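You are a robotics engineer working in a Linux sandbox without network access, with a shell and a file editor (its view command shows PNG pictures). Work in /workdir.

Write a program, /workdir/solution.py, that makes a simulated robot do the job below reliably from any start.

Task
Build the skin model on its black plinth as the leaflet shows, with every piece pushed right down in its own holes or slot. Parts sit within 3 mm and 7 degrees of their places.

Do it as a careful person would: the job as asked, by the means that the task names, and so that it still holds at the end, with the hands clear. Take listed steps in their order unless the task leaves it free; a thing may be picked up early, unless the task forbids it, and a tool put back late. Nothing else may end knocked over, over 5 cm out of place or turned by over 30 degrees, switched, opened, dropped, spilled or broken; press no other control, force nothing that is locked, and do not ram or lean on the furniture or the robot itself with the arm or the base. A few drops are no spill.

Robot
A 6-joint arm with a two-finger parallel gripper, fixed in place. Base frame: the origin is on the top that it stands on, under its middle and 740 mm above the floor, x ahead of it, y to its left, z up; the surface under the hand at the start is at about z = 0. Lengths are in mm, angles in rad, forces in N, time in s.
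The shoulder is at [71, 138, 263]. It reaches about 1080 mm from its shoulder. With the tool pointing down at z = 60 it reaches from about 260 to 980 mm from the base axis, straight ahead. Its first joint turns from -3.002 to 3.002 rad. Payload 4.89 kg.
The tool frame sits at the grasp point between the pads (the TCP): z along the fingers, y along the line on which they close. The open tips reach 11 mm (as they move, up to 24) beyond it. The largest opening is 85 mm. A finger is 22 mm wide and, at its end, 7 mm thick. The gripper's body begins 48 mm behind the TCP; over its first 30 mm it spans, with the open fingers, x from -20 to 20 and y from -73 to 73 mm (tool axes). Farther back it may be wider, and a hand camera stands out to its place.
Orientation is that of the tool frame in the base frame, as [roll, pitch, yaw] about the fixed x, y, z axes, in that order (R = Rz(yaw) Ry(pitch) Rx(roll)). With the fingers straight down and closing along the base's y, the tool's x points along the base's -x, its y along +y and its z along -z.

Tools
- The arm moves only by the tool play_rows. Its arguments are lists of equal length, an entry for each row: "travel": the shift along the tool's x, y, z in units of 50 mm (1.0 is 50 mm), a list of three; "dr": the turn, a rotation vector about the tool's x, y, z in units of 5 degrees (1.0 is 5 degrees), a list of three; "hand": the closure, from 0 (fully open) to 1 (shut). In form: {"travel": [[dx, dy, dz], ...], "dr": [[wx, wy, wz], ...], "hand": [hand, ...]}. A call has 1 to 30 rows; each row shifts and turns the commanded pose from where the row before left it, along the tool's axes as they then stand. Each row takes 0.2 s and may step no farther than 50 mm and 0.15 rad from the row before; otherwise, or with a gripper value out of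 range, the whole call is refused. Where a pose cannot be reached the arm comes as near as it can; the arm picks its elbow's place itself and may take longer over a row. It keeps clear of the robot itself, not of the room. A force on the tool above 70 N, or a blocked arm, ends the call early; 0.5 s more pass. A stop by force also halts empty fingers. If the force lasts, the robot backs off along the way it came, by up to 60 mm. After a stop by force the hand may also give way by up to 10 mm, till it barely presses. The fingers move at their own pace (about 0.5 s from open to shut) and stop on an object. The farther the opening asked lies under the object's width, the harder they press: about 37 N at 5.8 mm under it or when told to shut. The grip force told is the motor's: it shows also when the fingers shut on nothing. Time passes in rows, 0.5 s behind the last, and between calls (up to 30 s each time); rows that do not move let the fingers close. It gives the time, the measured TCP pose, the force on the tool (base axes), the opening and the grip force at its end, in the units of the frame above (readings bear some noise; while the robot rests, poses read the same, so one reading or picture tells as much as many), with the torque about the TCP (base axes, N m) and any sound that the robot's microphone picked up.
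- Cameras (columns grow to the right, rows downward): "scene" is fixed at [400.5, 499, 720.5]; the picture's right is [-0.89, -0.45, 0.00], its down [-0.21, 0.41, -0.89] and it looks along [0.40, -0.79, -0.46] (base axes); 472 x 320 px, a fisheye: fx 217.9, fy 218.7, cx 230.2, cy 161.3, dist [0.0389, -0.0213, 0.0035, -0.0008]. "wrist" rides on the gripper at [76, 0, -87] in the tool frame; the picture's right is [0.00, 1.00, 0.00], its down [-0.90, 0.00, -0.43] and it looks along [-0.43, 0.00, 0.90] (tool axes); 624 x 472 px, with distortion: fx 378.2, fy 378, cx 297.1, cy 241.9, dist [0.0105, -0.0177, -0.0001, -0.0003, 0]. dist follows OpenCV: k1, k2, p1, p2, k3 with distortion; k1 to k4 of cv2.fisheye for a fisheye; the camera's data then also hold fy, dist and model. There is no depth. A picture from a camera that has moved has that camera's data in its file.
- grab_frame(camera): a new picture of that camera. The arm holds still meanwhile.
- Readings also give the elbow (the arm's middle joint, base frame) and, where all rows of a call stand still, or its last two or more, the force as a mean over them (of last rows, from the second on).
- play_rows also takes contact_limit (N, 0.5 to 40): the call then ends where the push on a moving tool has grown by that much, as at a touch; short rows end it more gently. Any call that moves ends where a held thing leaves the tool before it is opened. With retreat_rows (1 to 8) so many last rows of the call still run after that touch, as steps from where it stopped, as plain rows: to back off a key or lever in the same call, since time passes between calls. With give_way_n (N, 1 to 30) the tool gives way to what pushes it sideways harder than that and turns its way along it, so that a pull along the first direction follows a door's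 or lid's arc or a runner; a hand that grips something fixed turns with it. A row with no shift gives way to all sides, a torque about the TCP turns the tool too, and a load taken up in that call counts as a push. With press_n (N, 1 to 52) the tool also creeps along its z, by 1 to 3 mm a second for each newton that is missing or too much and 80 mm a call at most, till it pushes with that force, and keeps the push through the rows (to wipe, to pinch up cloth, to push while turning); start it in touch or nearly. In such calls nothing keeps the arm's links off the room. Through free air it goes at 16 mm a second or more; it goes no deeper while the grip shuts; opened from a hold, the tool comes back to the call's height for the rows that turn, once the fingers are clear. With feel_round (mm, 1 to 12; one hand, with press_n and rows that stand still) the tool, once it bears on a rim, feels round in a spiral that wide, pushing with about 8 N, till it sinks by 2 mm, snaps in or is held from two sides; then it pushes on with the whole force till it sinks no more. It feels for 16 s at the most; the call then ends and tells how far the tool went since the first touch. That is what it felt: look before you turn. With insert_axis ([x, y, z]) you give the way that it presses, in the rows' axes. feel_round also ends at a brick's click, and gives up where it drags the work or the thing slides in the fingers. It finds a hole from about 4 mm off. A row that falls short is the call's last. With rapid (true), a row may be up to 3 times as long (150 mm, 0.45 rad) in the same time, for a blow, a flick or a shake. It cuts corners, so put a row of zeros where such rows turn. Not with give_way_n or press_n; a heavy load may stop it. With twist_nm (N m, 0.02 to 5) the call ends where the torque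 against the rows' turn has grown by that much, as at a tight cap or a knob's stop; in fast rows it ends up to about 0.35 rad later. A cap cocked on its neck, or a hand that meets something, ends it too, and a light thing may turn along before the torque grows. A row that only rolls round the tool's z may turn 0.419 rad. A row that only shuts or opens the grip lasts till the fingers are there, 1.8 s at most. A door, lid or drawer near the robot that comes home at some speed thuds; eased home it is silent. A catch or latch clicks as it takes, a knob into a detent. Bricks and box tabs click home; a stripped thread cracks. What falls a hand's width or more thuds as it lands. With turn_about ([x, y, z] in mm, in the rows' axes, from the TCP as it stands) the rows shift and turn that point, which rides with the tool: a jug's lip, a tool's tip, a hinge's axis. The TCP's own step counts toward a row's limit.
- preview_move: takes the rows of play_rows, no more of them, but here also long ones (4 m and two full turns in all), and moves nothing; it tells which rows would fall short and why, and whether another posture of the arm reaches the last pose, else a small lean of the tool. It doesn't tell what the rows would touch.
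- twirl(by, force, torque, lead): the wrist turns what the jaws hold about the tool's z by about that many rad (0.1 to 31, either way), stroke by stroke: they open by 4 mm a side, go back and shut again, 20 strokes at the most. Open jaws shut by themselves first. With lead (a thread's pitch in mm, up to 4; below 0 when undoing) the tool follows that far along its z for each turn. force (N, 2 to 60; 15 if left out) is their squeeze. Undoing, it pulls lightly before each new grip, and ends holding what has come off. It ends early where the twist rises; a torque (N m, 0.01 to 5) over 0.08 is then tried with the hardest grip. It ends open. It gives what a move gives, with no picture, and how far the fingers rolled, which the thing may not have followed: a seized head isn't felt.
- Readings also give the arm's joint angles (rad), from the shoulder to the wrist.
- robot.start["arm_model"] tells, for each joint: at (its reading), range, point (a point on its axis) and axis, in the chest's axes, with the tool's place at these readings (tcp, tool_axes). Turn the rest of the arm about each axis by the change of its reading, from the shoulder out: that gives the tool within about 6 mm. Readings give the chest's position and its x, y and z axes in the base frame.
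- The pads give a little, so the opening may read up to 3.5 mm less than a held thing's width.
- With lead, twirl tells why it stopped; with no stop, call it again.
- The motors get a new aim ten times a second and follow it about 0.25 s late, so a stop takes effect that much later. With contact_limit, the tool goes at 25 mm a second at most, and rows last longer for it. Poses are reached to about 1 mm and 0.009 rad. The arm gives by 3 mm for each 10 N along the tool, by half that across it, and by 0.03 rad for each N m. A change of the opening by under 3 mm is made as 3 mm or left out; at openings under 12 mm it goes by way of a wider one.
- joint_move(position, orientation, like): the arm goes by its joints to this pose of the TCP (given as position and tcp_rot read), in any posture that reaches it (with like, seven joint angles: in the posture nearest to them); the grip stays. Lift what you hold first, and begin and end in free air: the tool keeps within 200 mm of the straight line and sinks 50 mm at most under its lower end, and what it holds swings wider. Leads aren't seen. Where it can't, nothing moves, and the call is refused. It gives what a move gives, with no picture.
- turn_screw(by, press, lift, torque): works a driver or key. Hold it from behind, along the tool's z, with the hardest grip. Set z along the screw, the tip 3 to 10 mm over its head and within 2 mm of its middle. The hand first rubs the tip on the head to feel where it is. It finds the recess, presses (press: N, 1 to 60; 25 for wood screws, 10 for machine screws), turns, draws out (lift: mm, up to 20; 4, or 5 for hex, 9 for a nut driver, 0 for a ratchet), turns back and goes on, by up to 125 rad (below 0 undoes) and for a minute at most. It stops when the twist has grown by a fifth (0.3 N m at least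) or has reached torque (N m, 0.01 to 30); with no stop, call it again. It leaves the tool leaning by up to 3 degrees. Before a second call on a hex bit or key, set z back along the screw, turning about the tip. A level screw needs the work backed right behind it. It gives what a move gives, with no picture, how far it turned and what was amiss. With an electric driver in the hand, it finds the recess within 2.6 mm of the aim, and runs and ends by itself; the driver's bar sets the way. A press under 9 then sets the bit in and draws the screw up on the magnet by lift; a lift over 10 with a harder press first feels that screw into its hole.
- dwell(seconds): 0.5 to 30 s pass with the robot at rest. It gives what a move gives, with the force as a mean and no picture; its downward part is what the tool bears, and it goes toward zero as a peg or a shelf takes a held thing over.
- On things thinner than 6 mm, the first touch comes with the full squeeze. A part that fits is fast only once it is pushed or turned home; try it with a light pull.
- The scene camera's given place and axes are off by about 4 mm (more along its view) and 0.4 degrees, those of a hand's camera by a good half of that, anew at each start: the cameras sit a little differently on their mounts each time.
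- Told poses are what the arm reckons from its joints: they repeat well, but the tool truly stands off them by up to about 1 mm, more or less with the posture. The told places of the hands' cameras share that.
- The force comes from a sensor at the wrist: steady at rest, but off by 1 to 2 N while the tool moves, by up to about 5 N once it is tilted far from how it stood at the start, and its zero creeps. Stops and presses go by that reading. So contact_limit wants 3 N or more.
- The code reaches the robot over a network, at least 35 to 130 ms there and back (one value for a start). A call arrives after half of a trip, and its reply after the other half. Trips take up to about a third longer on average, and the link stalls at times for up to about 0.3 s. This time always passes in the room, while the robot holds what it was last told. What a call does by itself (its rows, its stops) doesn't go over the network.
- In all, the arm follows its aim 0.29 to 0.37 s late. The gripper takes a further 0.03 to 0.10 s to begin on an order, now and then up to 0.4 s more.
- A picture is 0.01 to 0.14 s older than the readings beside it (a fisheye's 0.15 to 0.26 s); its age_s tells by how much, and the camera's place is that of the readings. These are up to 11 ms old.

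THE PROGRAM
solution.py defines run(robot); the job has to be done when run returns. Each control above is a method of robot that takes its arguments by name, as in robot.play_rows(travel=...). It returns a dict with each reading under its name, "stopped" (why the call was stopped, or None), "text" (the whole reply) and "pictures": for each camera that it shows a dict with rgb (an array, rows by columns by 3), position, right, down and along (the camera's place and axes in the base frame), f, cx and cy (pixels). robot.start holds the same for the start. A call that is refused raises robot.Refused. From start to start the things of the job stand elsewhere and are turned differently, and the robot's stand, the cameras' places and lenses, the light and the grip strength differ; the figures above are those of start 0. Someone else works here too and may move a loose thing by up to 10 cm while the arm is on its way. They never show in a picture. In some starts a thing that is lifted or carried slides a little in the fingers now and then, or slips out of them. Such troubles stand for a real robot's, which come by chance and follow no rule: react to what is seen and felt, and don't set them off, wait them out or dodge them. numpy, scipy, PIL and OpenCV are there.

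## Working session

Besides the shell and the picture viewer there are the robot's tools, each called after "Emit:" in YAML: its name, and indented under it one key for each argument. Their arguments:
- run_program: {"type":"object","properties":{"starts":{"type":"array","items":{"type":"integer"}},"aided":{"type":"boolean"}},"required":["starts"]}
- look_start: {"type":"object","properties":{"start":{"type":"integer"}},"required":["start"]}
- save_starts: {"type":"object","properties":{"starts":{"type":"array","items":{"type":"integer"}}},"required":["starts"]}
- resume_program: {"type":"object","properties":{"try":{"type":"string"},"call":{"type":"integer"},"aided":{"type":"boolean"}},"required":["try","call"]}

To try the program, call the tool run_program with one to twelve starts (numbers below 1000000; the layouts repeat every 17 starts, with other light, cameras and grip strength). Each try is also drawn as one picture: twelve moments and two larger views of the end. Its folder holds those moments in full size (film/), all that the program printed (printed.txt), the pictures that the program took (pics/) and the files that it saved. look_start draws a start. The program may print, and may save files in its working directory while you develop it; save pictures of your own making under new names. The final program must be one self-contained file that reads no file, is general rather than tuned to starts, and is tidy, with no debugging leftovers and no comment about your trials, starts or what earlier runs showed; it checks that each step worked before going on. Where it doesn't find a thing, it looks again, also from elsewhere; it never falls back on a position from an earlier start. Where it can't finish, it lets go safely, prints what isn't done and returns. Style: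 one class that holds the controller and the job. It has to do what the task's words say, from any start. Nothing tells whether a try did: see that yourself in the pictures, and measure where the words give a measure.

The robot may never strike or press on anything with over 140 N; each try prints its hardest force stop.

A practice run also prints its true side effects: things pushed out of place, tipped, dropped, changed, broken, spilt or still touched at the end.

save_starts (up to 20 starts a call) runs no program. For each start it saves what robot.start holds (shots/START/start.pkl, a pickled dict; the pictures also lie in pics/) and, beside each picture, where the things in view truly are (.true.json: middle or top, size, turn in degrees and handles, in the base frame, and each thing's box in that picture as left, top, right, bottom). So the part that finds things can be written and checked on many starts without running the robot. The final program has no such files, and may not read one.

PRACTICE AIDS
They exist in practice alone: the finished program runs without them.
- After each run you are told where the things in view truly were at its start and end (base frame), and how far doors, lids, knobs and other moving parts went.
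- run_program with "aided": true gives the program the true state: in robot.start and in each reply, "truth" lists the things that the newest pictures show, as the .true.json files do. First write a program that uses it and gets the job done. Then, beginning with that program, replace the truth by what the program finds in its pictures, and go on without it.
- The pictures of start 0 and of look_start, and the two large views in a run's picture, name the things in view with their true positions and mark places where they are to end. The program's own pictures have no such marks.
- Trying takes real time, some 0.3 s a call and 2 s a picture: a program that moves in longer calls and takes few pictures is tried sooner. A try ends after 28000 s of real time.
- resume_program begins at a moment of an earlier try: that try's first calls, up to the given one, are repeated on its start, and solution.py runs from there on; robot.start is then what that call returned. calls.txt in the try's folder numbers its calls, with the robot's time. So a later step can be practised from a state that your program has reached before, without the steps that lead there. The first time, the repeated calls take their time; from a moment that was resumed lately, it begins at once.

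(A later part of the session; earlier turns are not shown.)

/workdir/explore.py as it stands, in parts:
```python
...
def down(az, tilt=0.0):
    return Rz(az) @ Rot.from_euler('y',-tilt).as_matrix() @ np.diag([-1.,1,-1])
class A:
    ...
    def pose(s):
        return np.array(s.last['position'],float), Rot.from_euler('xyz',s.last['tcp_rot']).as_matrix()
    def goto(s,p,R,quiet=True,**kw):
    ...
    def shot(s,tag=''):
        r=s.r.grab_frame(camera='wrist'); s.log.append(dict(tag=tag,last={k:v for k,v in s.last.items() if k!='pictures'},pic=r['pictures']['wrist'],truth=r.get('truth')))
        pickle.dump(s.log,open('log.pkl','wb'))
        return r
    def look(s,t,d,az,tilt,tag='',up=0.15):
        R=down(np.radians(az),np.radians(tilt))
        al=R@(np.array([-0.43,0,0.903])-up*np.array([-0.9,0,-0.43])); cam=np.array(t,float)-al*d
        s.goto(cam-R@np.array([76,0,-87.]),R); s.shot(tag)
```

View /workdir/v/a.png

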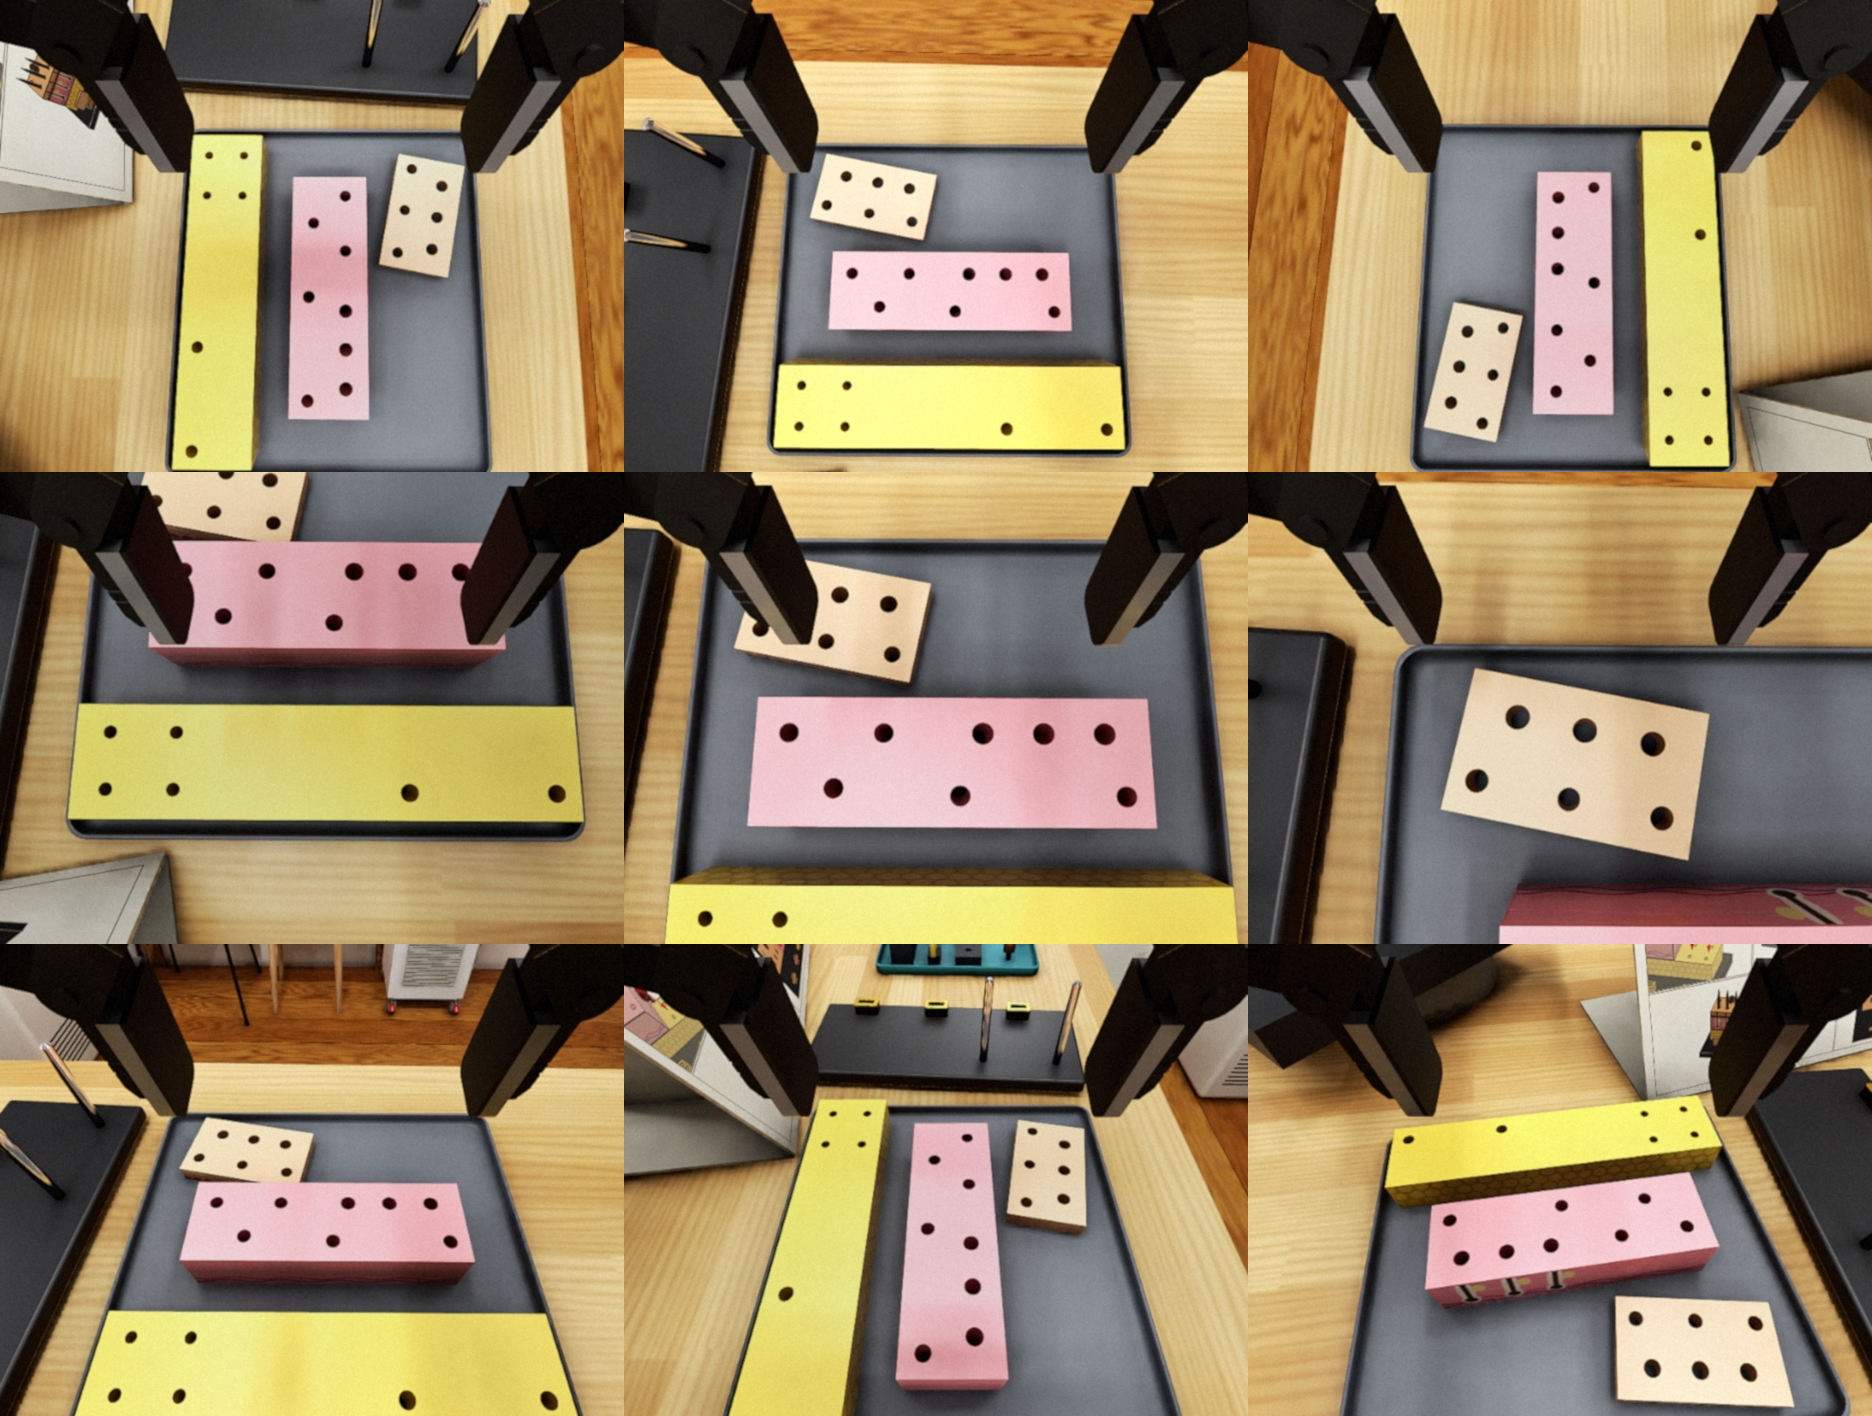

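View /workdir/v/b.png

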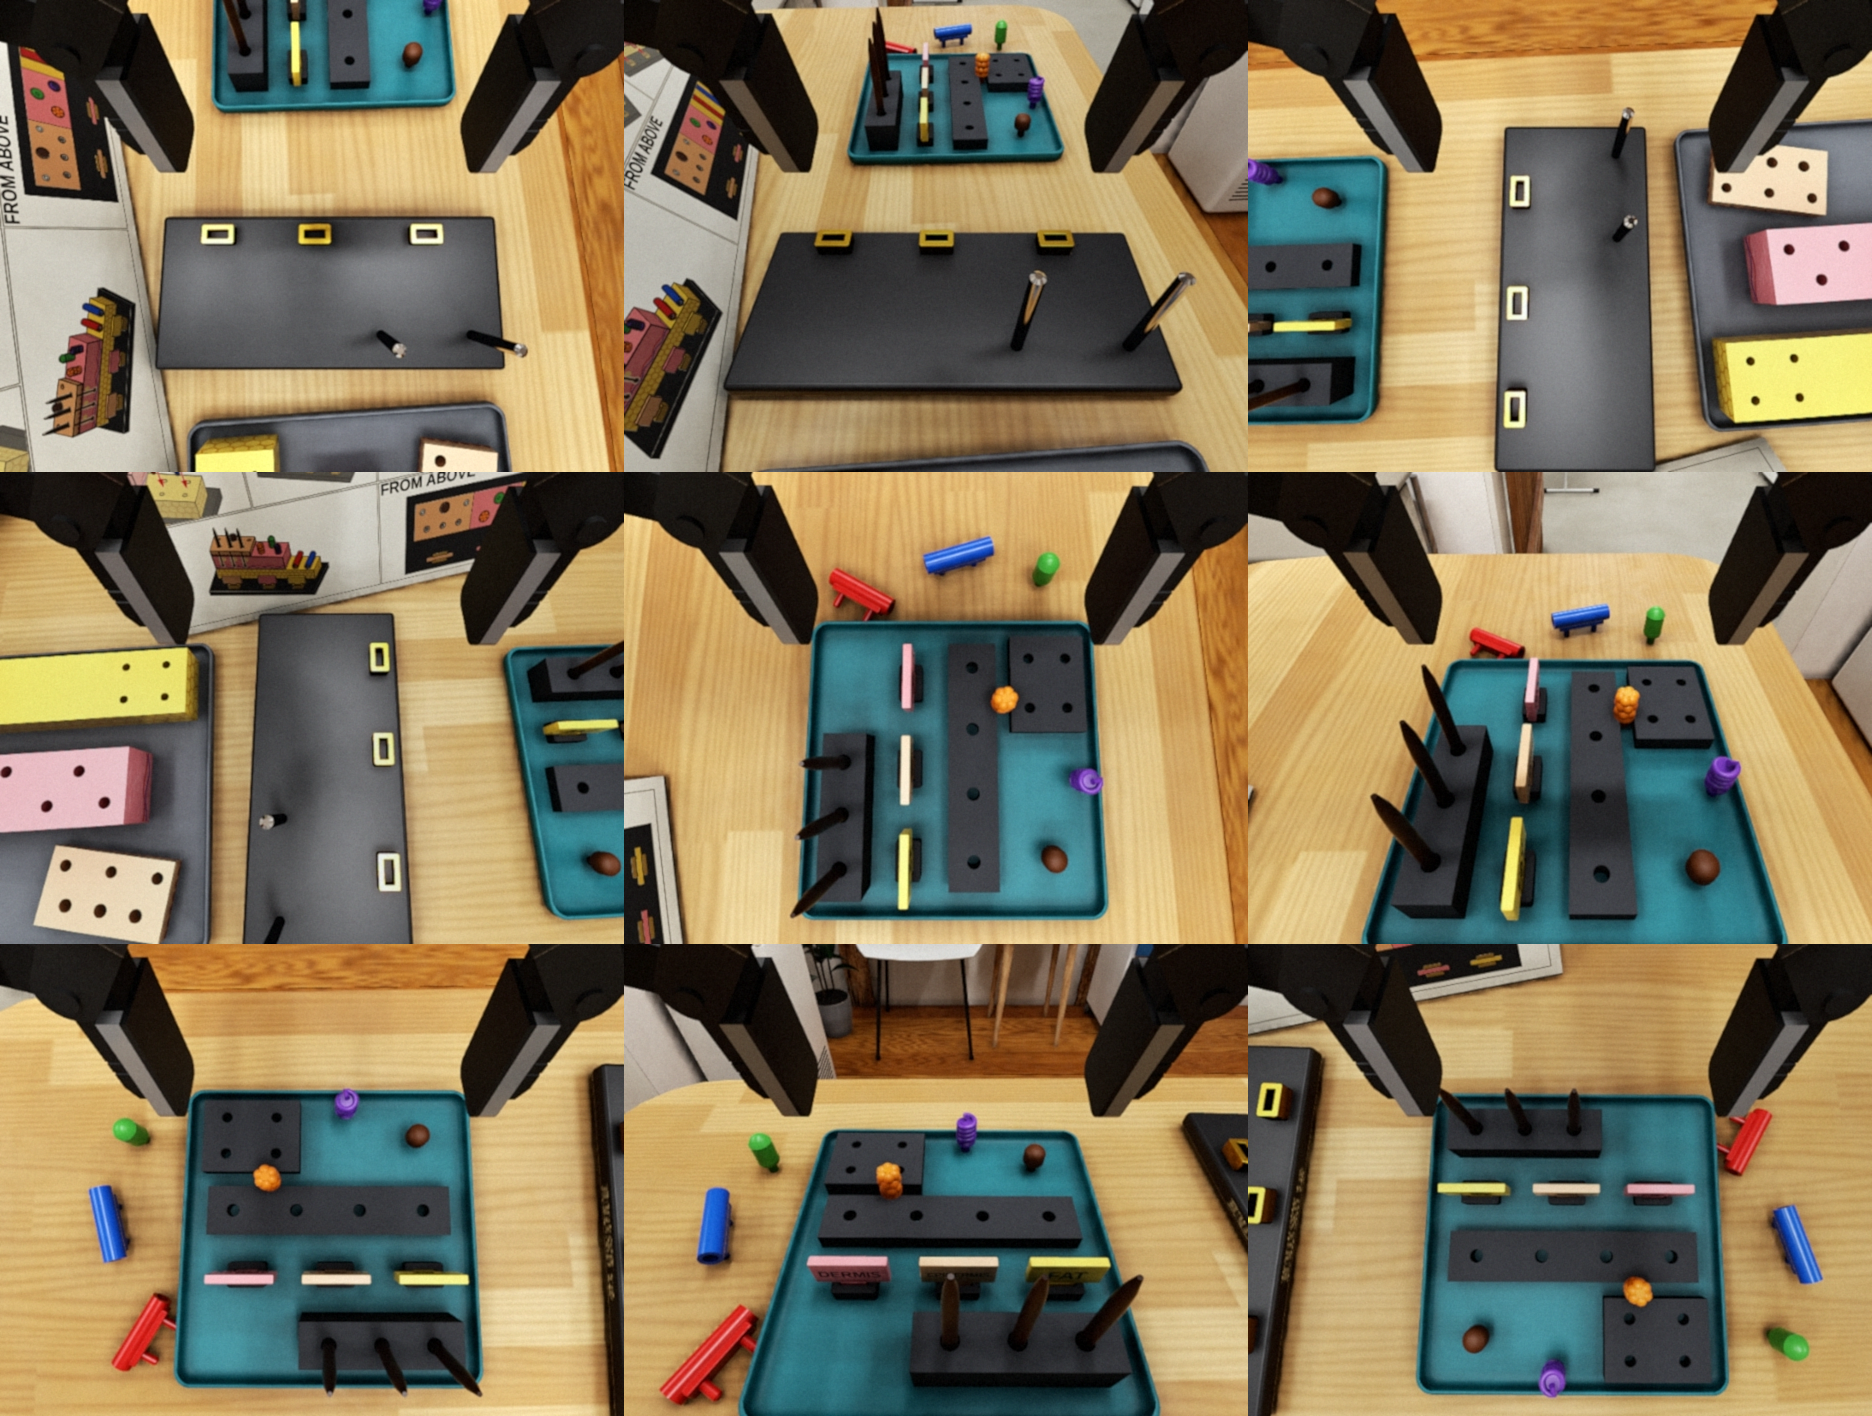

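```bash
cd /workdir; cat > vis0.py <<'E'
import numpy as np, cv2, pickle
from scipy.spatial.transform import Rotation as Rot
from scipy.ndimage import map_coordinates
def cam_of(pic,cal=np.zeros(6)):
    C=np.array([pic['right'],pic['down'],pic['along']],float).T
    u,_,vt=np.linalg.svd(C); C=u@vt
    return np.array(pic['position'],float)+C@cal[:3], C@Rot.from_rotvec(cal[3:6]).as_matrix()
def proj(pic,P,cal=np.zeros(6)):
    o,C=cam_of(pic,cal); q=(np.asarray(P,float)-o)@C
    x=q[...,0]/q[...,2]; y=q[...,1]/q[...,2]; k1,k2,p1,p2,k3=pic['dist']; r=x*x+y*y; s=1+k1*r+k2*r*r+k3*r**3
    xd=x*s+2*p1*x*y+p2*(r+2*x*x); yd=y*s+p1*(r+2*y*y)+2*p2*x*y
    e=np.zeros(7); e[:len(cal)-6]=cal[6:]
    return np.stack([pic['f']*(1+e[0])*xd*(1+e[3]*r)+pic['cx']+e[1],pic['fy']*(1+e[0])*yd*(1+e[3]*r)+pic['cy']+e[2]],-1)
def ray(pic,uv,cal=np.zeros(6)):
    o,C=cam_of(pic,cal); K=np.array([[pic['f'],0,pic['cx']],[0,pic['fy'],pic['cy']],[0,0,1]])
    n=cv2.undistortPoints(np.asarray(uv,float).reshape(-1,1,2),K,np.array(pic['dist'],float)).reshape(-1,2)
    d=np.c_[n,np.ones(len(n))]@C.T
    return o,d/np.linalg.norm(d,axis=1,keepdims=True)
def onplane(pic,uv,z,cal=np.zeros(6)):
    o,d=ray(pic,uv,cal); return o+d*((z-o[2])/d[:,2])[:,None]
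def ortho(pic,c,yaw,z,w,h,s,cal):
    xs=(np.arange(int(w*s))+.5)/s-w/2; ys=h/2-(np.arange(int(h*s))+.5)/s
    X,Y=np.meshgrid(xs,ys); a=np.radians(yaw)
    P=np.stack([c[0]+X*np.cos(a)-Y*np.sin(a),c[1]+X*np.sin(a)+Y*np.cos(a),X*0+z],-1)
    uv=proj(pic,P,cal).astype(np.float32)
    return cv2.remap(pic['rgb'],uv[...,0],uv[...,1],cv2.INTER_CUBIC)
def holes(pic):
    g=pic['rgb'][...,0].astype(np.float32)
    m=(g>150).astype(np.uint8)
    cs,h=cv2.findContours(m,cv2.RETR_CCOMP,cv2.CHAIN_APPROX_NONE)
    out=[]
    for c,hh in zip(cs,h[0]):
        if hh[3]<0 or len(c)<12 or len(c)>200: continue
        (x,y),(a,b),ang=cv2.fitEllipse(c)
        if abs(cv2.contourArea(c)/(np.pi*a*b/4)-1)>0.12 or min(a,b)/max(a,b)<0.5: continue
        t=np.linspace(0,2*np.pi,40,endpoint=False); an=np.radians(ang)
        e=np.stack([a/2*np.cos(t),b/2*np.sin(t)],1)@np.array([[np.cos(an),np.sin(an)],[-np.sin(an),np.cos(an)]])
        n=e/np.linalg.norm(e,axis=1,keepdims=True); s=np.arange(-3.5,3.01,0.25)
        pts=np.array([x,y])+e[:,None]+n[:,None]*s[None,:,None]
        v=map_coordinates(g,[pts[...,1],pts[...,0]],order=1)
        lo=v[:,:2].mean(1,keepdims=True);hi=v[:,-2:].mean(1,keepdims=True)
        if (hi-lo).min()<60: continue
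        off=s[-1]+0.125-(np.clip((v-lo)/(hi-lo),-.2,1.2)).sum(1)*0.25
        out.append(np.array([x,y])+e+n*off[:,None])
    return out
E
cat > m1.py <<'E'
from vis0 import *
from scipy.optimize import least_squares
log=pickle.load(open('runs/004_start3/log.pkl','rb'))
lay=dict(fat=([342,-121],46,34),dermis=([402,-178],46,44),epi=([502,-186],35,18))
obs=[];H=[]
for i,l in enumerate(log):
    for e in holes(l['pic']):
        for n,(c,y,z) in lay.items():
            P=onplane(l['pic'],e,z).mean(0); a=np.radians(y); q=(P[:2]-c)@np.array([[np.cos(a),-np.sin(a)],[np.sin(a),np.cos(a)]])
            if abs(q[1])<26 and abs(q[0])<dict(fat=125,dermis=87,epi=47)[n]:
                for k,h in enumerate(H):
                    if h[0]==n and np.linalg.norm(h[1]-P)<7: break
                else: H.append((n,P)); k=len(H)-1
                obs.append((i,k,e))
cnt=np.bincount([o[1] for o in obs]); print(cnt)
obs=[o for o in obs if cnt[o[1]]>2]
for NC in (6,10):
  def res(x):
    cal=x[:NC]; r=[]
    for i,k,e in obs:
        X=x[NC+4*k:NC+4*k+4]; t=np.linspace(0,2*np.pi,12,endpoint=False)
        uv=proj(log[i]['pic'],X[:3]+X[3]*np.c_[np.cos(t),np.sin(t),0*t],cal)
        ee=cv2.fitEllipse(e.astype(np.float32)); m=uv.mean(0); d=uv-m; area=0.5*abs(np.sum(d[:,0]*np.roll(d[:,1],-1)-d[:,1]*np.roll(d[:,0],-1)))*np.pi/3
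        r+=list(m-ee[0])+[0.3*(np.sqrt(area/np.pi)-np.sqrt(ee[1][0]*ee[1][1]/4))]
    return np.r_[r,1e-3*(x-x0)]
  x0=np.r_[np.zeros(NC),np.concatenate([np.r_[h[1],4] for h in H])]
  s=least_squares(res,x0,loss='soft_l1',f_scale=0.5,x_scale='jac'); cal=s.x[:NC]
  print('cal',np.round(cal,4),'rms',np.sqrt(np.mean(s.fun[:len(obs)*3]**2)))
  r=s.fun[:len(obs)*3].reshape(-1,3)
  for i in range(len(log)):
    m=[j for j,o in enumerate(obs) if o[0]==i]
    if m: print(i,len(m),np.round(r[m].mean(0),2),np.round(r[m].std(0),2))
  if NC==6:
    np.save('cal3.npy',cal)
    for k,h in sorted(enumerate(H),key=lambda a:(a[1][0],a[1][1][1])):
        if cnt[k]<3: continue
        X=s.x[NC+4*k:NC+4*k+4]; c,y,z=lay[h[0]]; a=np.radians(y); q=(X[:2]-c)@np.array([[np.cos(a),-np.sin(a)],[np.sin(a),np.cos(a)]])
        print(h[0],np.round(q,2),np.round(X[2:],2))
E
python m1.py
```

```text
[10  8 11 10 10 11  9 10 10  8  8  8  7  7  9 10  9 10  7  6]
cal [ 5.0350e-01  9.1800e-01  2.0095e+00 -4.4000e-03 -5.0000e-04 -3.3000e-03] rms 0.14358466567593095
0 20 [-0.01 -0.19  0.03] [0.07 0.05 0.02]
1 20 [-0.25  0.06  0.03] [0.08 0.05 0.02]
2 20 [ 0.2  -0.05  0.03] [0.06 0.08 0.02]
3 13 [ 0.2  -0.11 -0.03] [0.08 0.09 0.02]
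4 14 [-0.21 -0.   -0.06] [0.16 0.18 0.03]
5 6 [ 0.02  0.18 -0.09] [0.1  0.07 0.01]
6 20 [ 0.14 -0.12  0.01] [0.09 0.12 0.04]
7 19 [0.11 0.18 0.03] [0.07 0.08 0.04]
8 20 [-0.2   0.01  0.02] [0.09 0.08 0.03]
9 1 [ 0.43 -0.01  0.03] [0. 0. 0.]
11 12 [-0.1   0.09  0.01] [0.06 0.05 0.01]
12 13 [0.13 0.17 0.02] [0.08 0.13 0.01]
dermis [-68.41 -12.62] [44.36  4.6 ]
dermis [-76.36  14.42] [44.36  4.19]
dermis [-41.44 -12.69] [44.41  4.6 ]
dermis [-14.41 -12.75] [44.44  4.57]
dermis [-4.33 14.26] [44.34  4.16]
dermis [ 29.71 -12.84] [44.29  4.08]
dermis [ 71.76 -12.9 ] [44.33  4.05]
dermis [50.78 11.15] [44.29  4.09]
epi [-28.07 -12.59] [18.35  4.6 ]
epi [ -1.   -12.59] [18.34  4.61]
epi [-36.07  14.42] [18.32  4.2 ]
epi [ 26.   -12.61] [18.33  4.63]
epi [-0.03 14.44] [18.41  4.11]
epi [36.03 14.43] [18.31  4.21]
fat [-112.97   14.72] [34.36  4.19]
fat [-41.03  14.59] [34.26  4.2 ]
fat [ 75.1  -14.59] [34.19  3.09]
fat [75.13 13.39] [34.05  3.07]
fat [108.13 -14.66] [34.24  3.08]
fat [108.2   13.35] [34.07  3.07]
cal [ 4.5140e-01  8.4020e-01  2.4775e+00 -3.5000e-03 -1.1000e-03 -3.4000e-03
 -2.2000e-03 -3.1860e-01 -4.8130e-01  5.0000e-04] rms 0.1370814336953311
0 20 [-0.04 -0.23  0.03] [0.08 0.04 0.02]
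1 20 [-0.3   0.05  0.03] [0.06 0.04 0.02]
2 20 [ 0.18 -0.03  0.03] [0.08 0.08 0.02]
3 13 [ 0.22 -0.08 -0.03] [0.07 0.05 0.02]
4 14 [-0.16 -0.01 -0.06] [0.09 0.1  0.03]
5 6 [ 0.05  0.2  -0.09] [0.05 0.05 0.01]
6 20 [ 0.11 -0.12  0.01] [0.07 0.12 0.04]
7 19 [0.09 0.16 0.03] [0.06 0.07 0.04]
8 20 [-0.2   0.02  0.02] [0.07 0.07 0.03]
9 1 [0.44 0.04 0.03] [0. 0. 0.]
11 12 [-0.04  0.06  0.01] [0.04 0.08 0.02]
12 13 [0.12 0.16 0.02] [0.07 0.13 0.01]
```

```bash
cd /workdir; cat > solution.py <<'E'
import sys; sys.path.insert(0,'/workdir')
from explore import *
def run(robot):
    a=A(robot)
    p,R=a.pose()
    a.goto([p[0],p[1],400],R)
    a.goto([600,-100,400],R)
    L=[402,-178,25]
    for az in (46,-44,-134): a.look(L,300,az,-17,'layers')
    a.look([502,-186,18],170,-44,-17,'epi')
    a.look(L,260,-44,10,'layers')
    a.look(L,260,46,10,'layers')
    a.goto([600,-0,300],down(0))
    y=np.radians(132); ex=np.array([np.cos(y),np.sin(y),0]); ey=np.array([-np.sin(y),np.cos(y),0]); c=np.array([561,-4.5,0])
    a.look(c+ex*-77+ey*38+[0,0,70],190,42,25,'posts')
    a.look(c+ex*-41+ey*38+[0,0,95],140,42,0,'posts')
    a.look(c+ex*-41+ey*38+[0,0,95],140,132,0,'posts')
    a.look(c+ex*-80+ey*-45+[0,0,20],190,132,-20,'slot')
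    a.look(c+ex*10+ey*-45+[0,0,20],150,132,-20,'slot')
    a.look(c+ex*10+ey*-45+[0,0,20],150,132,20,'slot')
    a.look(c+ex*50+ey*-45+[0,0,20],150,42,20,'slot')
    a.goto([650,50,250],down(0))
    a.look([766,81,17],140,0,30,'mole')
    a.look([820,103,23],140,0,30,'sweat')
    a.look([921,229,20],140,20,30,'nerve')
    a.look([883,287,15],140,61,30,'vein')
    a.look([883,287,15],140,-29,20,'vein')
    a.look([805,325,8],150,14,-10,'artery')
    a.goto([780,200,250],down(0))
    a.look([822,183,24],140,44,15,'oil')
    a.goto([780,150,250],down(np.radians(134)))
    a.look([739,198,40],180,134,25,'tabs')
    a.look([687,208,70],170,134,35,'hairs')
    a.goto([700,200,250],down(np.radians(-46)))
    a.look([739,198,30],200,-46,10,'tabs')
    a.goto([650,50,300],down(np.radians(0)))
    for h in (0.25,0.5,0.65,0.75,0.85,1.0):
        a.hand=h; a.goto(*a.pose()); a.shot('hand'); print(h,a.last['finger_gap'],a.last['gripper_force'])
E
```

```text
(no output)
```

Emit:
run_program:
  starts: [3]

```text
start 3: the program ran to its end; ended at 92 s after 66 calls; force stops 0; side effects: none; picture: runs/005_start3/film.png
truly, at the start (base frame, mm): skin model plinth middle [561.0, -4.0, 50.0], turned 132.0 degrees; fat layer middle [342.0, -121.0, 19.0], turned 46.0 degrees; dermis layer middle [402.0, -178.0, 24.0], turned 46.0 degrees; epidermis layer middle [502.0, -186.0, 11.0], turned 35.0 degrees; model artery middle [805.0, 325.0, 6.0], turned -166.0 degrees; model vein middle [883.0, 287.0, 15.0], turned -119.0 degrees; model sweat gland middle [820.0, 103.0, 23.0], turned -32.0 degrees; model mole middle [766.0, 81.0, 17.0], turned 119.0 degrees; model oil gland middle [822.0, 183.0, 24.0], turned 147.0 degrees; model hair middle [662.0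, 184.0, 57.0], turned 44.0 degrees; model hair middle [687.0, 208.0, 57.0], turned 44.0 degrees; model hair middle [712.0, 233.0, 57.0], turned 44.0 degrees; epidermis name tab middle [739.0, 198.0, 22.0], turned 44.0 degrees; dermis name tab middle [785.0, 243.0, 22.0], turned 44.0 degrees; fat name tab middle [692.0, 153.0, 22.0], turned 44.0 degrees; skin model leaflet middle [390.0, 218.0, 133.0], turned 51.0 degrees
truly, at the end (base frame, mm): skin model plinth middle [561.0, -4.0, 50.0], turned 132.0 degrees; fat layer middle [342.0, -121.0, 19.0], turned 46.0 degrees; dermis layer middle [402.0, -178.0, 24.0], turned 46.0 degrees; epidermis layer middle [502.0, -186.0, 11.0], turned 35.0 degrees; model artery middle [805.0, 325.0, 6.0], turned -166.0 degrees; model vein middle [883.0, 287.0, 15.0], turned -119.0 degrees; model sweat gland middle [820.0, 103.0, 23.0], turned -32.0 degrees; model mole middle [766.0, 81.0, 17.0], turned 119.0 degrees; model oil gland middle [822.0, 183.0, 24.0], turned 147.0 degrees; model nerve ending middle [921.0, 229.0, 20.0], turned -170.0 degrees; model hair middle [662.0, 184.0, 57.0], turned 44.0 degrees; model hair middle [687.0, 208.0, 57.0], turned 44.0 degrees; model hair middle [712.0, 233.0, 57.0], turned 44.0 degrees; epidermis name tab middle [739.0, 198.0, 22.0], turned 44.0 degrees; dermis name tab middle [785.0, 243.0, 22.0], turned 44.0 degrees; fat name tab middle [692.0, 153.0, 22.0], turned 44.0 degrees
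0.25 64.0 0.1
0.5 42.0 0.0
0.65 30.0 0.0
0.75 21.3 0.2
0.85 13.1 0.1
1.0 0.0 29.1
```

```bash
cd /workdir; cat > m2.py <<'E'
from vis0 import *
from PIL import Image
log=pickle.load(open('runs/005_start3/log.pkl','rb'))
print([(i,l['tag']) for i,l in enumerate(log)])
def crop(i,w=208,h=236):
    im=log[i]['pic']['rgb'][185-h//2:185+h//2,297-w//2:297+w//2]
    im=(255*(im/255.)**0.75).astype(np.uint8)
    return cv2.resize(im[::-1,::-1],None,fx=2,fy=2,interpolation=cv2.INTER_CUBIC)
ids=[6,7,10,11,13,14,15,16,17,18,19,21]
o=np.vstack([np.hstack([crop(i) for i in ids[r*4:r*4+4]]) for r in range(3)])
Image.fromarray(o).save('v/a.png')
g=lambda i:(255*(log[i]['pic']['rgb'][::-1,::-1]/255.)**0.7).astype(np.uint8)
Image.fromarray(np.vstack([np.hstack([g(20),g(22)]),np.hstack([g(25),g(28)])])).save('v/b.png')
E
python m2.py
```

```text
[(0, 'layers'), (1, 'layers'), (2, 'layers'), (3, 'epi'), (4, 'layers'), (5, 'layers'), (6, 'posts'), (7, 'posts'), (8, 'posts'), (9, 'slot'), (10, 'slot'), (11, 'slot'), (12, 'slot'), (13, 'mole'), (14, 'sweat'), (15, 'nerve'), (16, 'vein'), (17, 'vein'), (18, 'artery'), (19, 'oil'), (20, 'tabs'), (21, 'hairs'), (22, 'tabs'), (23, 'hand'), (24, 'hand'), (25, 'hand'), (26, 'hand'), (27, 'hand'), (28, 'hand')]
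```

View /workdir/v/a.png

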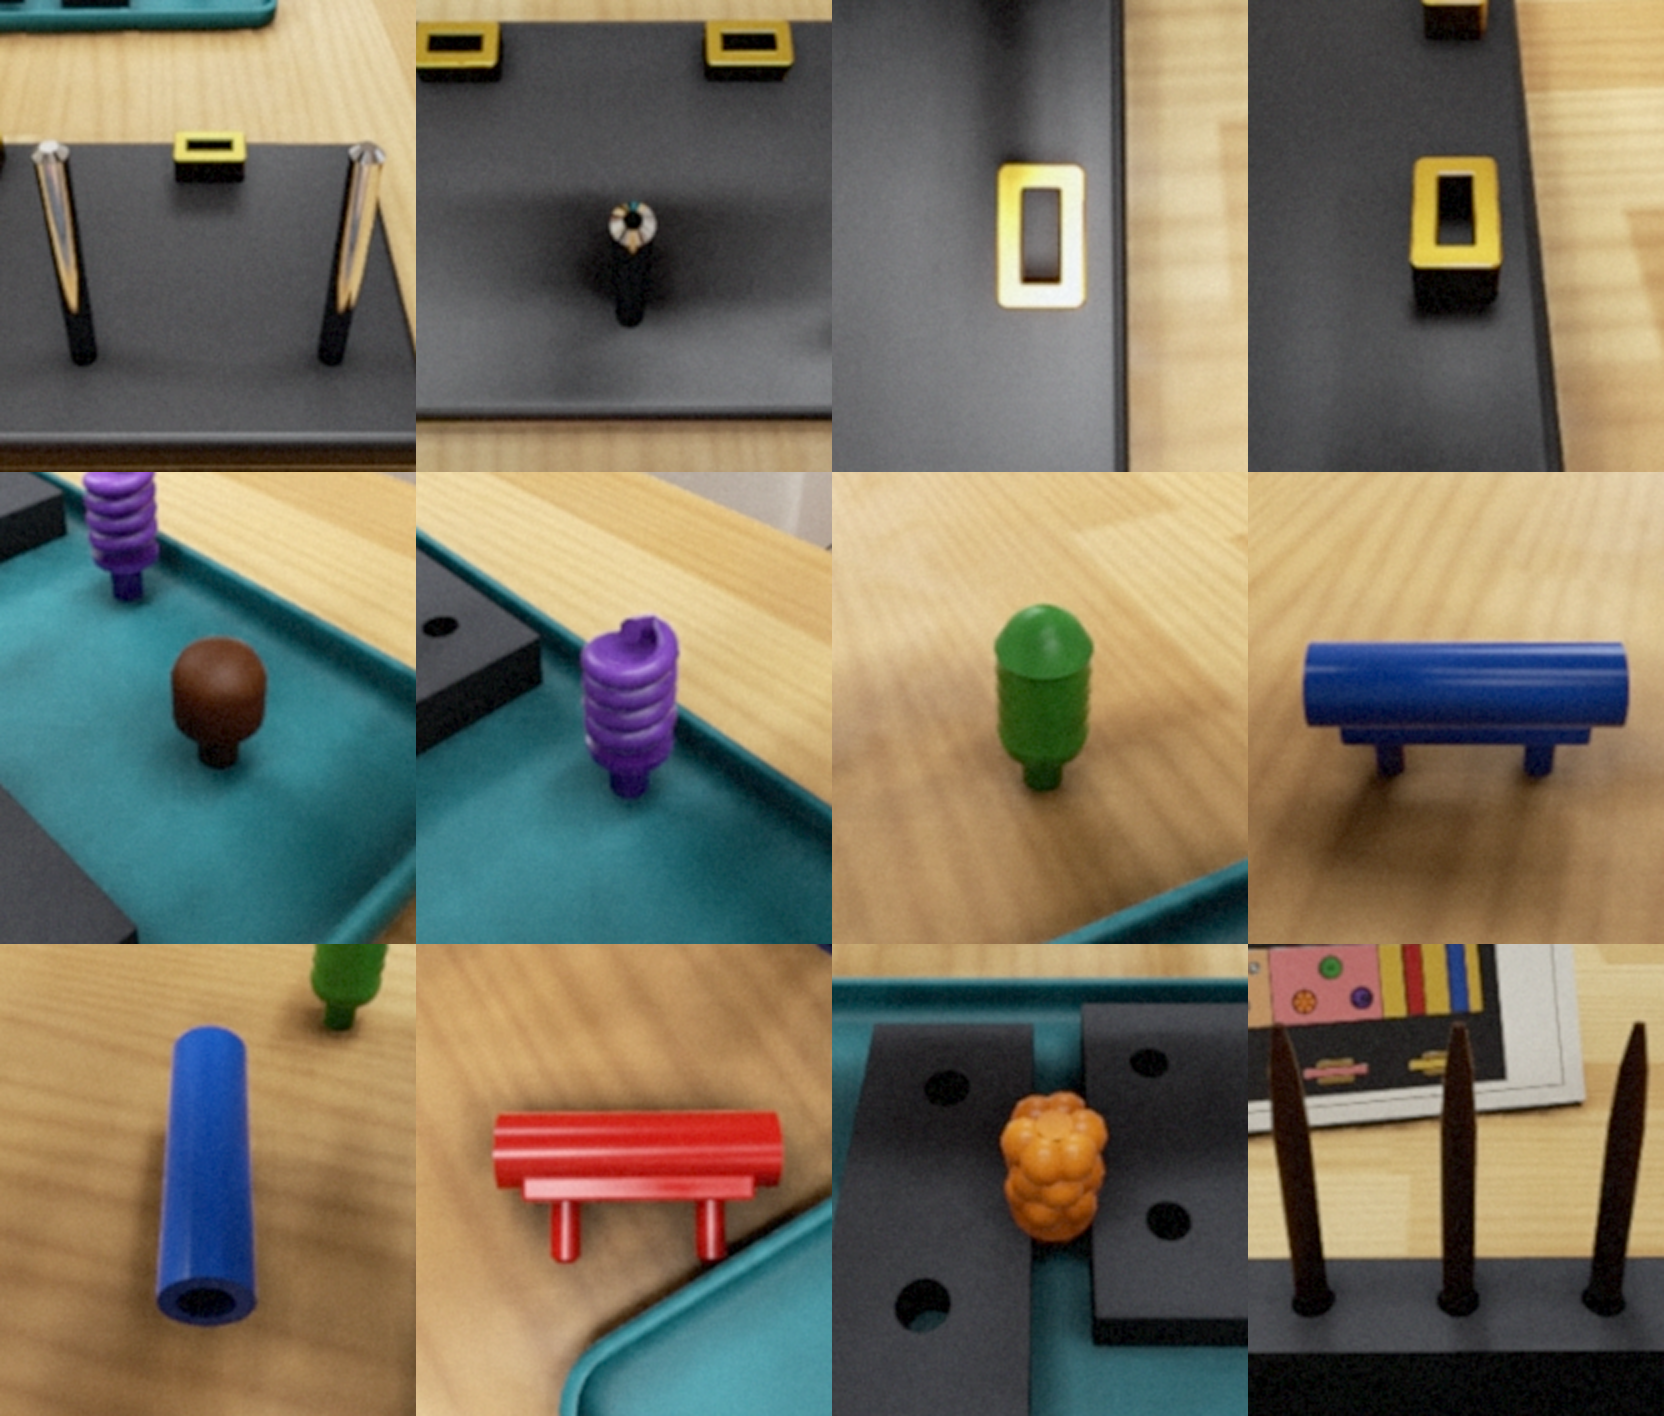

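View /workdir/v/b.png

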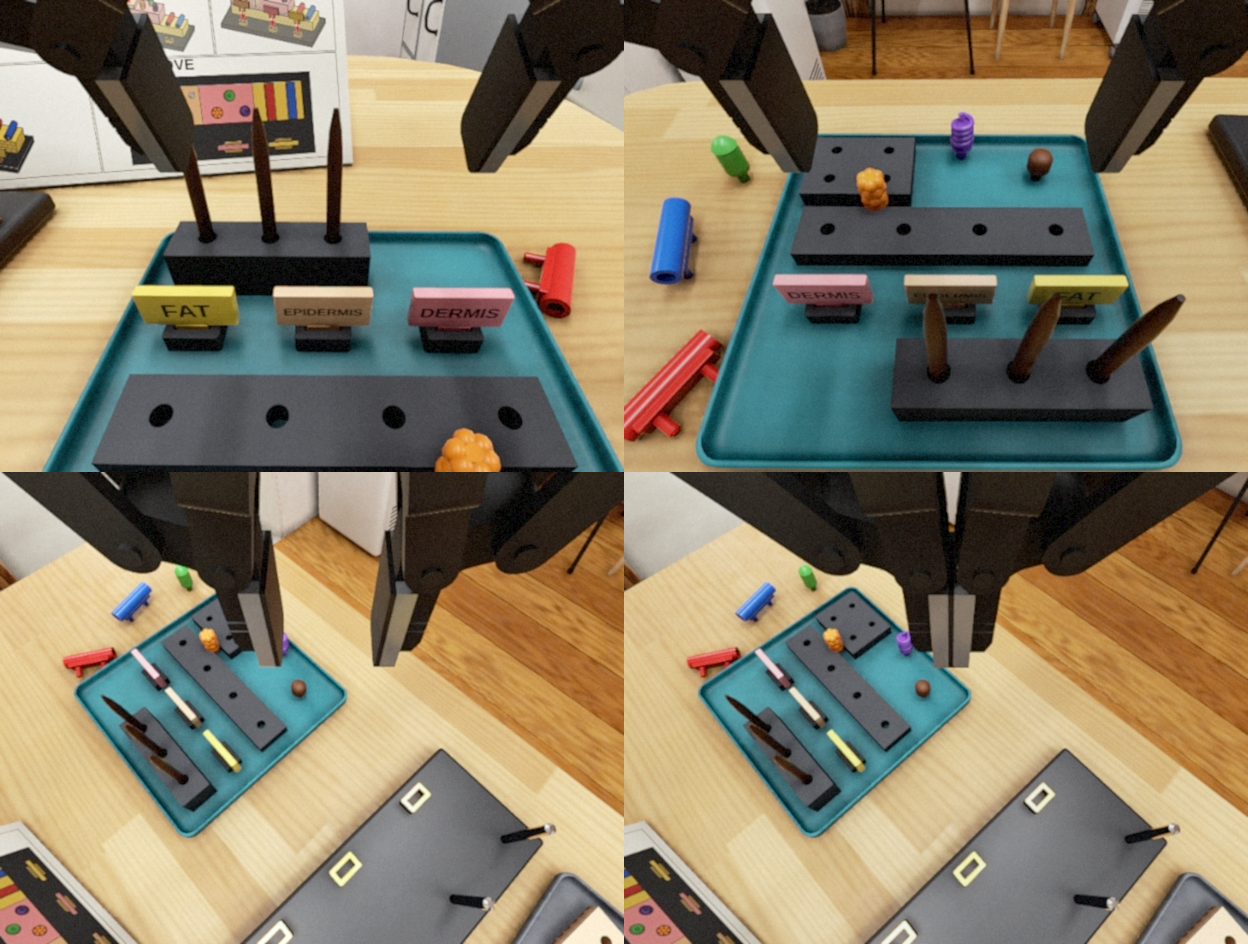

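```bash
cd /workdir; cat > m3.py <<'E'
from vis0 import *
from PIL import Image
cal=np.load('cal3.npy')
l4=pickle.load(open('runs/004_start3/log.pkl','rb'));l5=pickle.load(open('runs/005_start3/log.pkl','rb'))
def fr(c,y):
    a=np.radians(y); return np.array([c[0],c[1],0.]),np.array([[np.cos(a),-np.sin(a),0],[np.sin(a),np.cos(a),0],[0,0,1]])
def edgefit(pics,F,segs,x0,names,rng=(3,1.5,1.5),show=None):
    # segs(x)-> list of (A,B) in frame F ; strongest colour gradient along normal
    from scipy.optimize import least_squares
    x=np.array(x0,float); t=np.linspace(.12,.88,14)[:,None]
    def pts(x):
        S=segs(x); A=np.concatenate([np.array(a,float)+t*(np.array(b,float)-a) for a,b in S]); D=np.concatenate([np.array(b,float)-a+0*t for a,b in S])
        return F[0]+A@F[1].T, D@F[1].T/np.linalg.norm(D,axis=1,keepdims=True)
    for R in rng:
        ob=[]
        for pic in pics:
            P,D=pts(x); uv=proj(pic,P,cal); d=proj(pic,P+D,cal)-uv; d/=np.linalg.norm(d,axis=1,keepdims=True); n=d[:,::-1]*[1,-1]
            s=np.arange(-R-1,R+1.01,.25); q=uv[:,None]+n[:,None]*s[None,:,None]
            im=cv2.GaussianBlur(pic['rgb'].astype(np.float32),(0,0),.7)
            v=np.stack([sum(map_coordinates(im[...,c],[q[...,1]+k*d[:,1:2],q[...,0]+k*d[:,0:1]],order=1) for k in(-1,0,1))/3 for c in range(3)],-1)
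            g=np.linalg.norm(v[:,4:]-v[:,:-4],axis=-1); k=g.argmax(1); ss=s[2:-2]
            ok=(g.max(1)>6)&(k>0)&(k<g.shape[1]-1)&(uv[:,0]>5)&(uv[:,0]<618)&(uv[:,1]>5)&(uv[:,1]<295)
            w=np.clip(g-0.7*g.max(1,keepdims=True),0,None); off=(w*ss).sum(1)/w.sum(1).clip(1e-9)
            ob.append((pic,uv+n*off[:,None],n,ok))
        def res(x):
            P,_=pts(x); return np.r_[np.concatenate([(((proj(p,P,cal)-u)*n).sum(1))[ok] for p,u,n,ok in ob]),0.02*(x-x0)]
        s=least_squares(res,x,loss='cauchy',f_scale=.4); x=s.x
    print(dict(zip(names,np.round(x,2).tolist())),'med',np.round(np.median(abs(s.fun)),2),len(s.fun))
    return x
def rect(cx,cy,w,h,z,a=0):
    c=[np.array([cx+sx*w/2*np.cos(a)-sy*h/2*np.sin(a),cy+sx*w/2*np.sin(a)+sy*h/2*np.cos(a),z]) for sx,sy in((-1,-1),(1,-1),(1,1),(-1,1))]
    return [(c[i],c[(i+1)%4]) for i in range(4)]
def grid(im,w,h,s,step=20):
    im=(255*(im/255.)**0.6).astype(np.uint8).copy()
    for x in np.arange(-200,201,step):
        u=int((x+w/2)*s); cv2.line(im,(u,0),(u,8),(255,0,0),1); cv2.putText(im,str(x),(u-10,20),0,.35,(255,0,0),1)
        v=int((h/2-x)*s); cv2.line(im,(0,v),(8,v),(255,0,0),1); cv2.putText(im,str(x),(10,v+3),0,.35,(255,0,0),1)
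        for y in np.arange(-200,201,step): cv2.circle(im,(u,int((h/2-y)*s)),1,(255,0,0),-1)
    return im
if __name__=='__main__':
    a=grid(ortho(l4[9]['pic'],[561,-4.5],132,24,300,150,3,cal),300,150,3)
    b=grid(ortho(l4[14]['pic'],[765,179],44,18,300,240,3,cal),300,240,3)
    Image.fromarray(np.vstack([a,b])).save('v/a.png')
E
python m3.py
```

```text
(no output)
```

View /workdir/v/a.png

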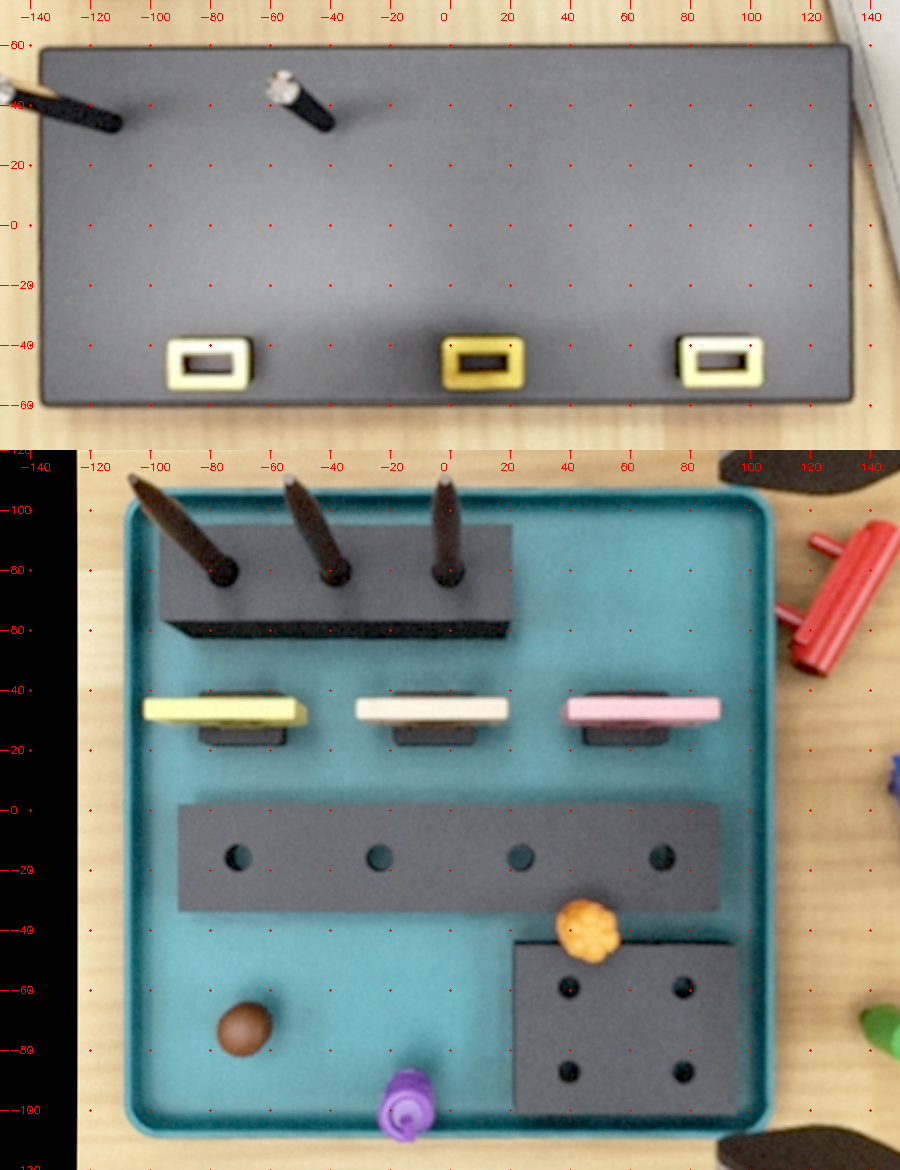

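```bash
cd /workdir; cat > m4.py <<'E'
from m3 import *
PF=fr([561,-4.5],132); TF=fr([765,179],44)
pp=[l4[i]['pic'] for i in (9,10,11,12)]+[l5[i]['pic'] for i in (9,10,11,12)]
def rot(S,a,d):
    R=Rot.from_euler('z',a).as_matrix(); return [(R@p+d,R@q+d) for p,q in S]
x=edgefit(pp,PF,lambda x:rot(sum([rect(c,-45,x[5],x[6],x[4]) for c in (x[0],10,x[1])],[]),x[7],np.array([x[2],x[3],0])),[-80,90,0,0,25,27,17,0.003],'x0 x2 dx dy z w h a'.split(),rng=(5,3,1.5))
y=edgefit(pp,PF,lambda y:rot(sum([rect(c,-45,y[0],y[1],y[2]) for c in (x[0],10,x[1])],[]),x[7],np.array([x[2],x[3],0])),[18,7,x[4]],'w h z'.split(),rng=(3,2,1.5))
edgefit(pp,PF,lambda y:rot(rect(y[0],y[1],y[2],y[3],y[4]),x[7],np.array([x[2],x[3],0])),[0,0,280,125,12],'cx cy w h z'.split(),rng=(4,2,1.5))
tp=[l4[i]['pic'] for i in range(14,20)]+[l5[i]['pic'] for i in (20,22)]
edgefit(tp,TF,lambda y:rect(*y),[0,-16,180,36,18,0],'cx cy w h z a'.split(),rng=(4,2,1.5))
edgefit(tp,TF,lambda y:rect(*y),[58,-72,74,56,18,0],'cx cy w h z a'.split(),rng=(4,2,1.5))
edgefit(tp,TF,lambda y:rect(*y),[-35,75,110,30,36,0],'cx cy w h z a'.split(),rng=(4,2,1.5))
edgefit(tp,TF,lambda y:rect(*y),[0,0,220,220,14,0],'cx cy w h z a'.split(),rng=(4,2,1.5))
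for c in (-70,-5,60): edgefit(tp,TF,lambda y:rect(*y),[c,32,46,6,40,0],'cx cy w h z a'.split(),rng=(3,2,1.5))
# side orthos
def side(pic,c,u,v,w,h,s=10):
    xs=(np.arange(int(w*s))+.5)/s-w/2; ys=h/2-(np.arange(int(h*s))+.5)/s
    X,Y=np.meshgrid(xs,ys); P=np.array(c,float)+X[...,None]*u+Y[...,None]*v
    uv=proj(pic,P,cal).astype(np.float32); im=cv2.remap(pic['rgb'],uv[...,0],uv[...,1],cv2.INTER_CUBIC)
    im=(255*(im/255.)**0.6).astype(np.uint8)
    for a in np.arange(-50,51,5):
        for b in np.arange(-50,51,5): cv2.circle(im,(int((a+w/2)*s),int((h/2-b)*s)),3 if a==0 or b==0 else 1,(255,255,255),-1)
    return im
Z=np.array([0,0,1.])
a=side(l5[20]['pic'],TF[0]+TF[1]@[-5,29,25],TF[1][:,0],Z,60,50)
al=np.radians(-166); u=np.array([-np.sin(al),np.cos(al),0]); v=np.array([np.cos(al),np.sin(al),0])
b=side(l5[18]['pic'],[805,325,7.5],u,v,60,50)
c=side(l5[21]['pic'],TF[0]+TF[1]@[-35,75,70],TF[1][:,0],Z,40,100,5)
Image.fromarray(np.hstack([a,b,c])).save('v/a.png')
E
python m4.py
```

```text
{'x0': -81.45, 'x2': 89.82, 'dx': 0.99, 'dy': -0.78, 'z': 24.79, 'w': 26.34, 'h': 15.37, 'a': 0.0} med 0.36 760
{'w': 17.47, 'h': 8.02, 'z': 24.24} med 0.58 760
{'cx': -1.21, 'cy': 0.56, 'w': 276.84, 'h': 124.35, 'z': 15.96} med 0.16 203
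{'cx': -0.31, 'cy': -16.06, 'w': 180.21, 'h': 36.19, 'z': 18.66, 'a': 0.0} med 0.15 401
{'cx': 57.99, 'cy': -73.06, 'w': 75.04, 'h': 56.17, 'z': 19.38, 'a': 0.0} med 0.18 285
{'cx': -35.43, 'cy': 74.06, 'w': 110.24, 'h': 30.01, 'z': 36.42, 'a': -0.0} med 0.22 377
{'cx': -0.8, 'cy': -1.11, 'w': 216.24, 'h': 216.49, 'z': 14.54, 'a': 0.0} med 0.34 258
{'cx': -70.43, 'cy': 31.03, 'w': 46.18, 'h': 6.23, 'z': 40.58, 'a': 0.0} med 0.17 452
{'cx': -5.41, 'cy': 31.03, 'w': 46.16, 'h': 6.3, 'z': 40.71, 'a': 0.0} med 0.12 454
{'cx': 59.65, 'cy': 31.02, 'w': 46.14, 'h': 6.23, 'z': 40.8, 'a': 0.0} med 0.14 440
```

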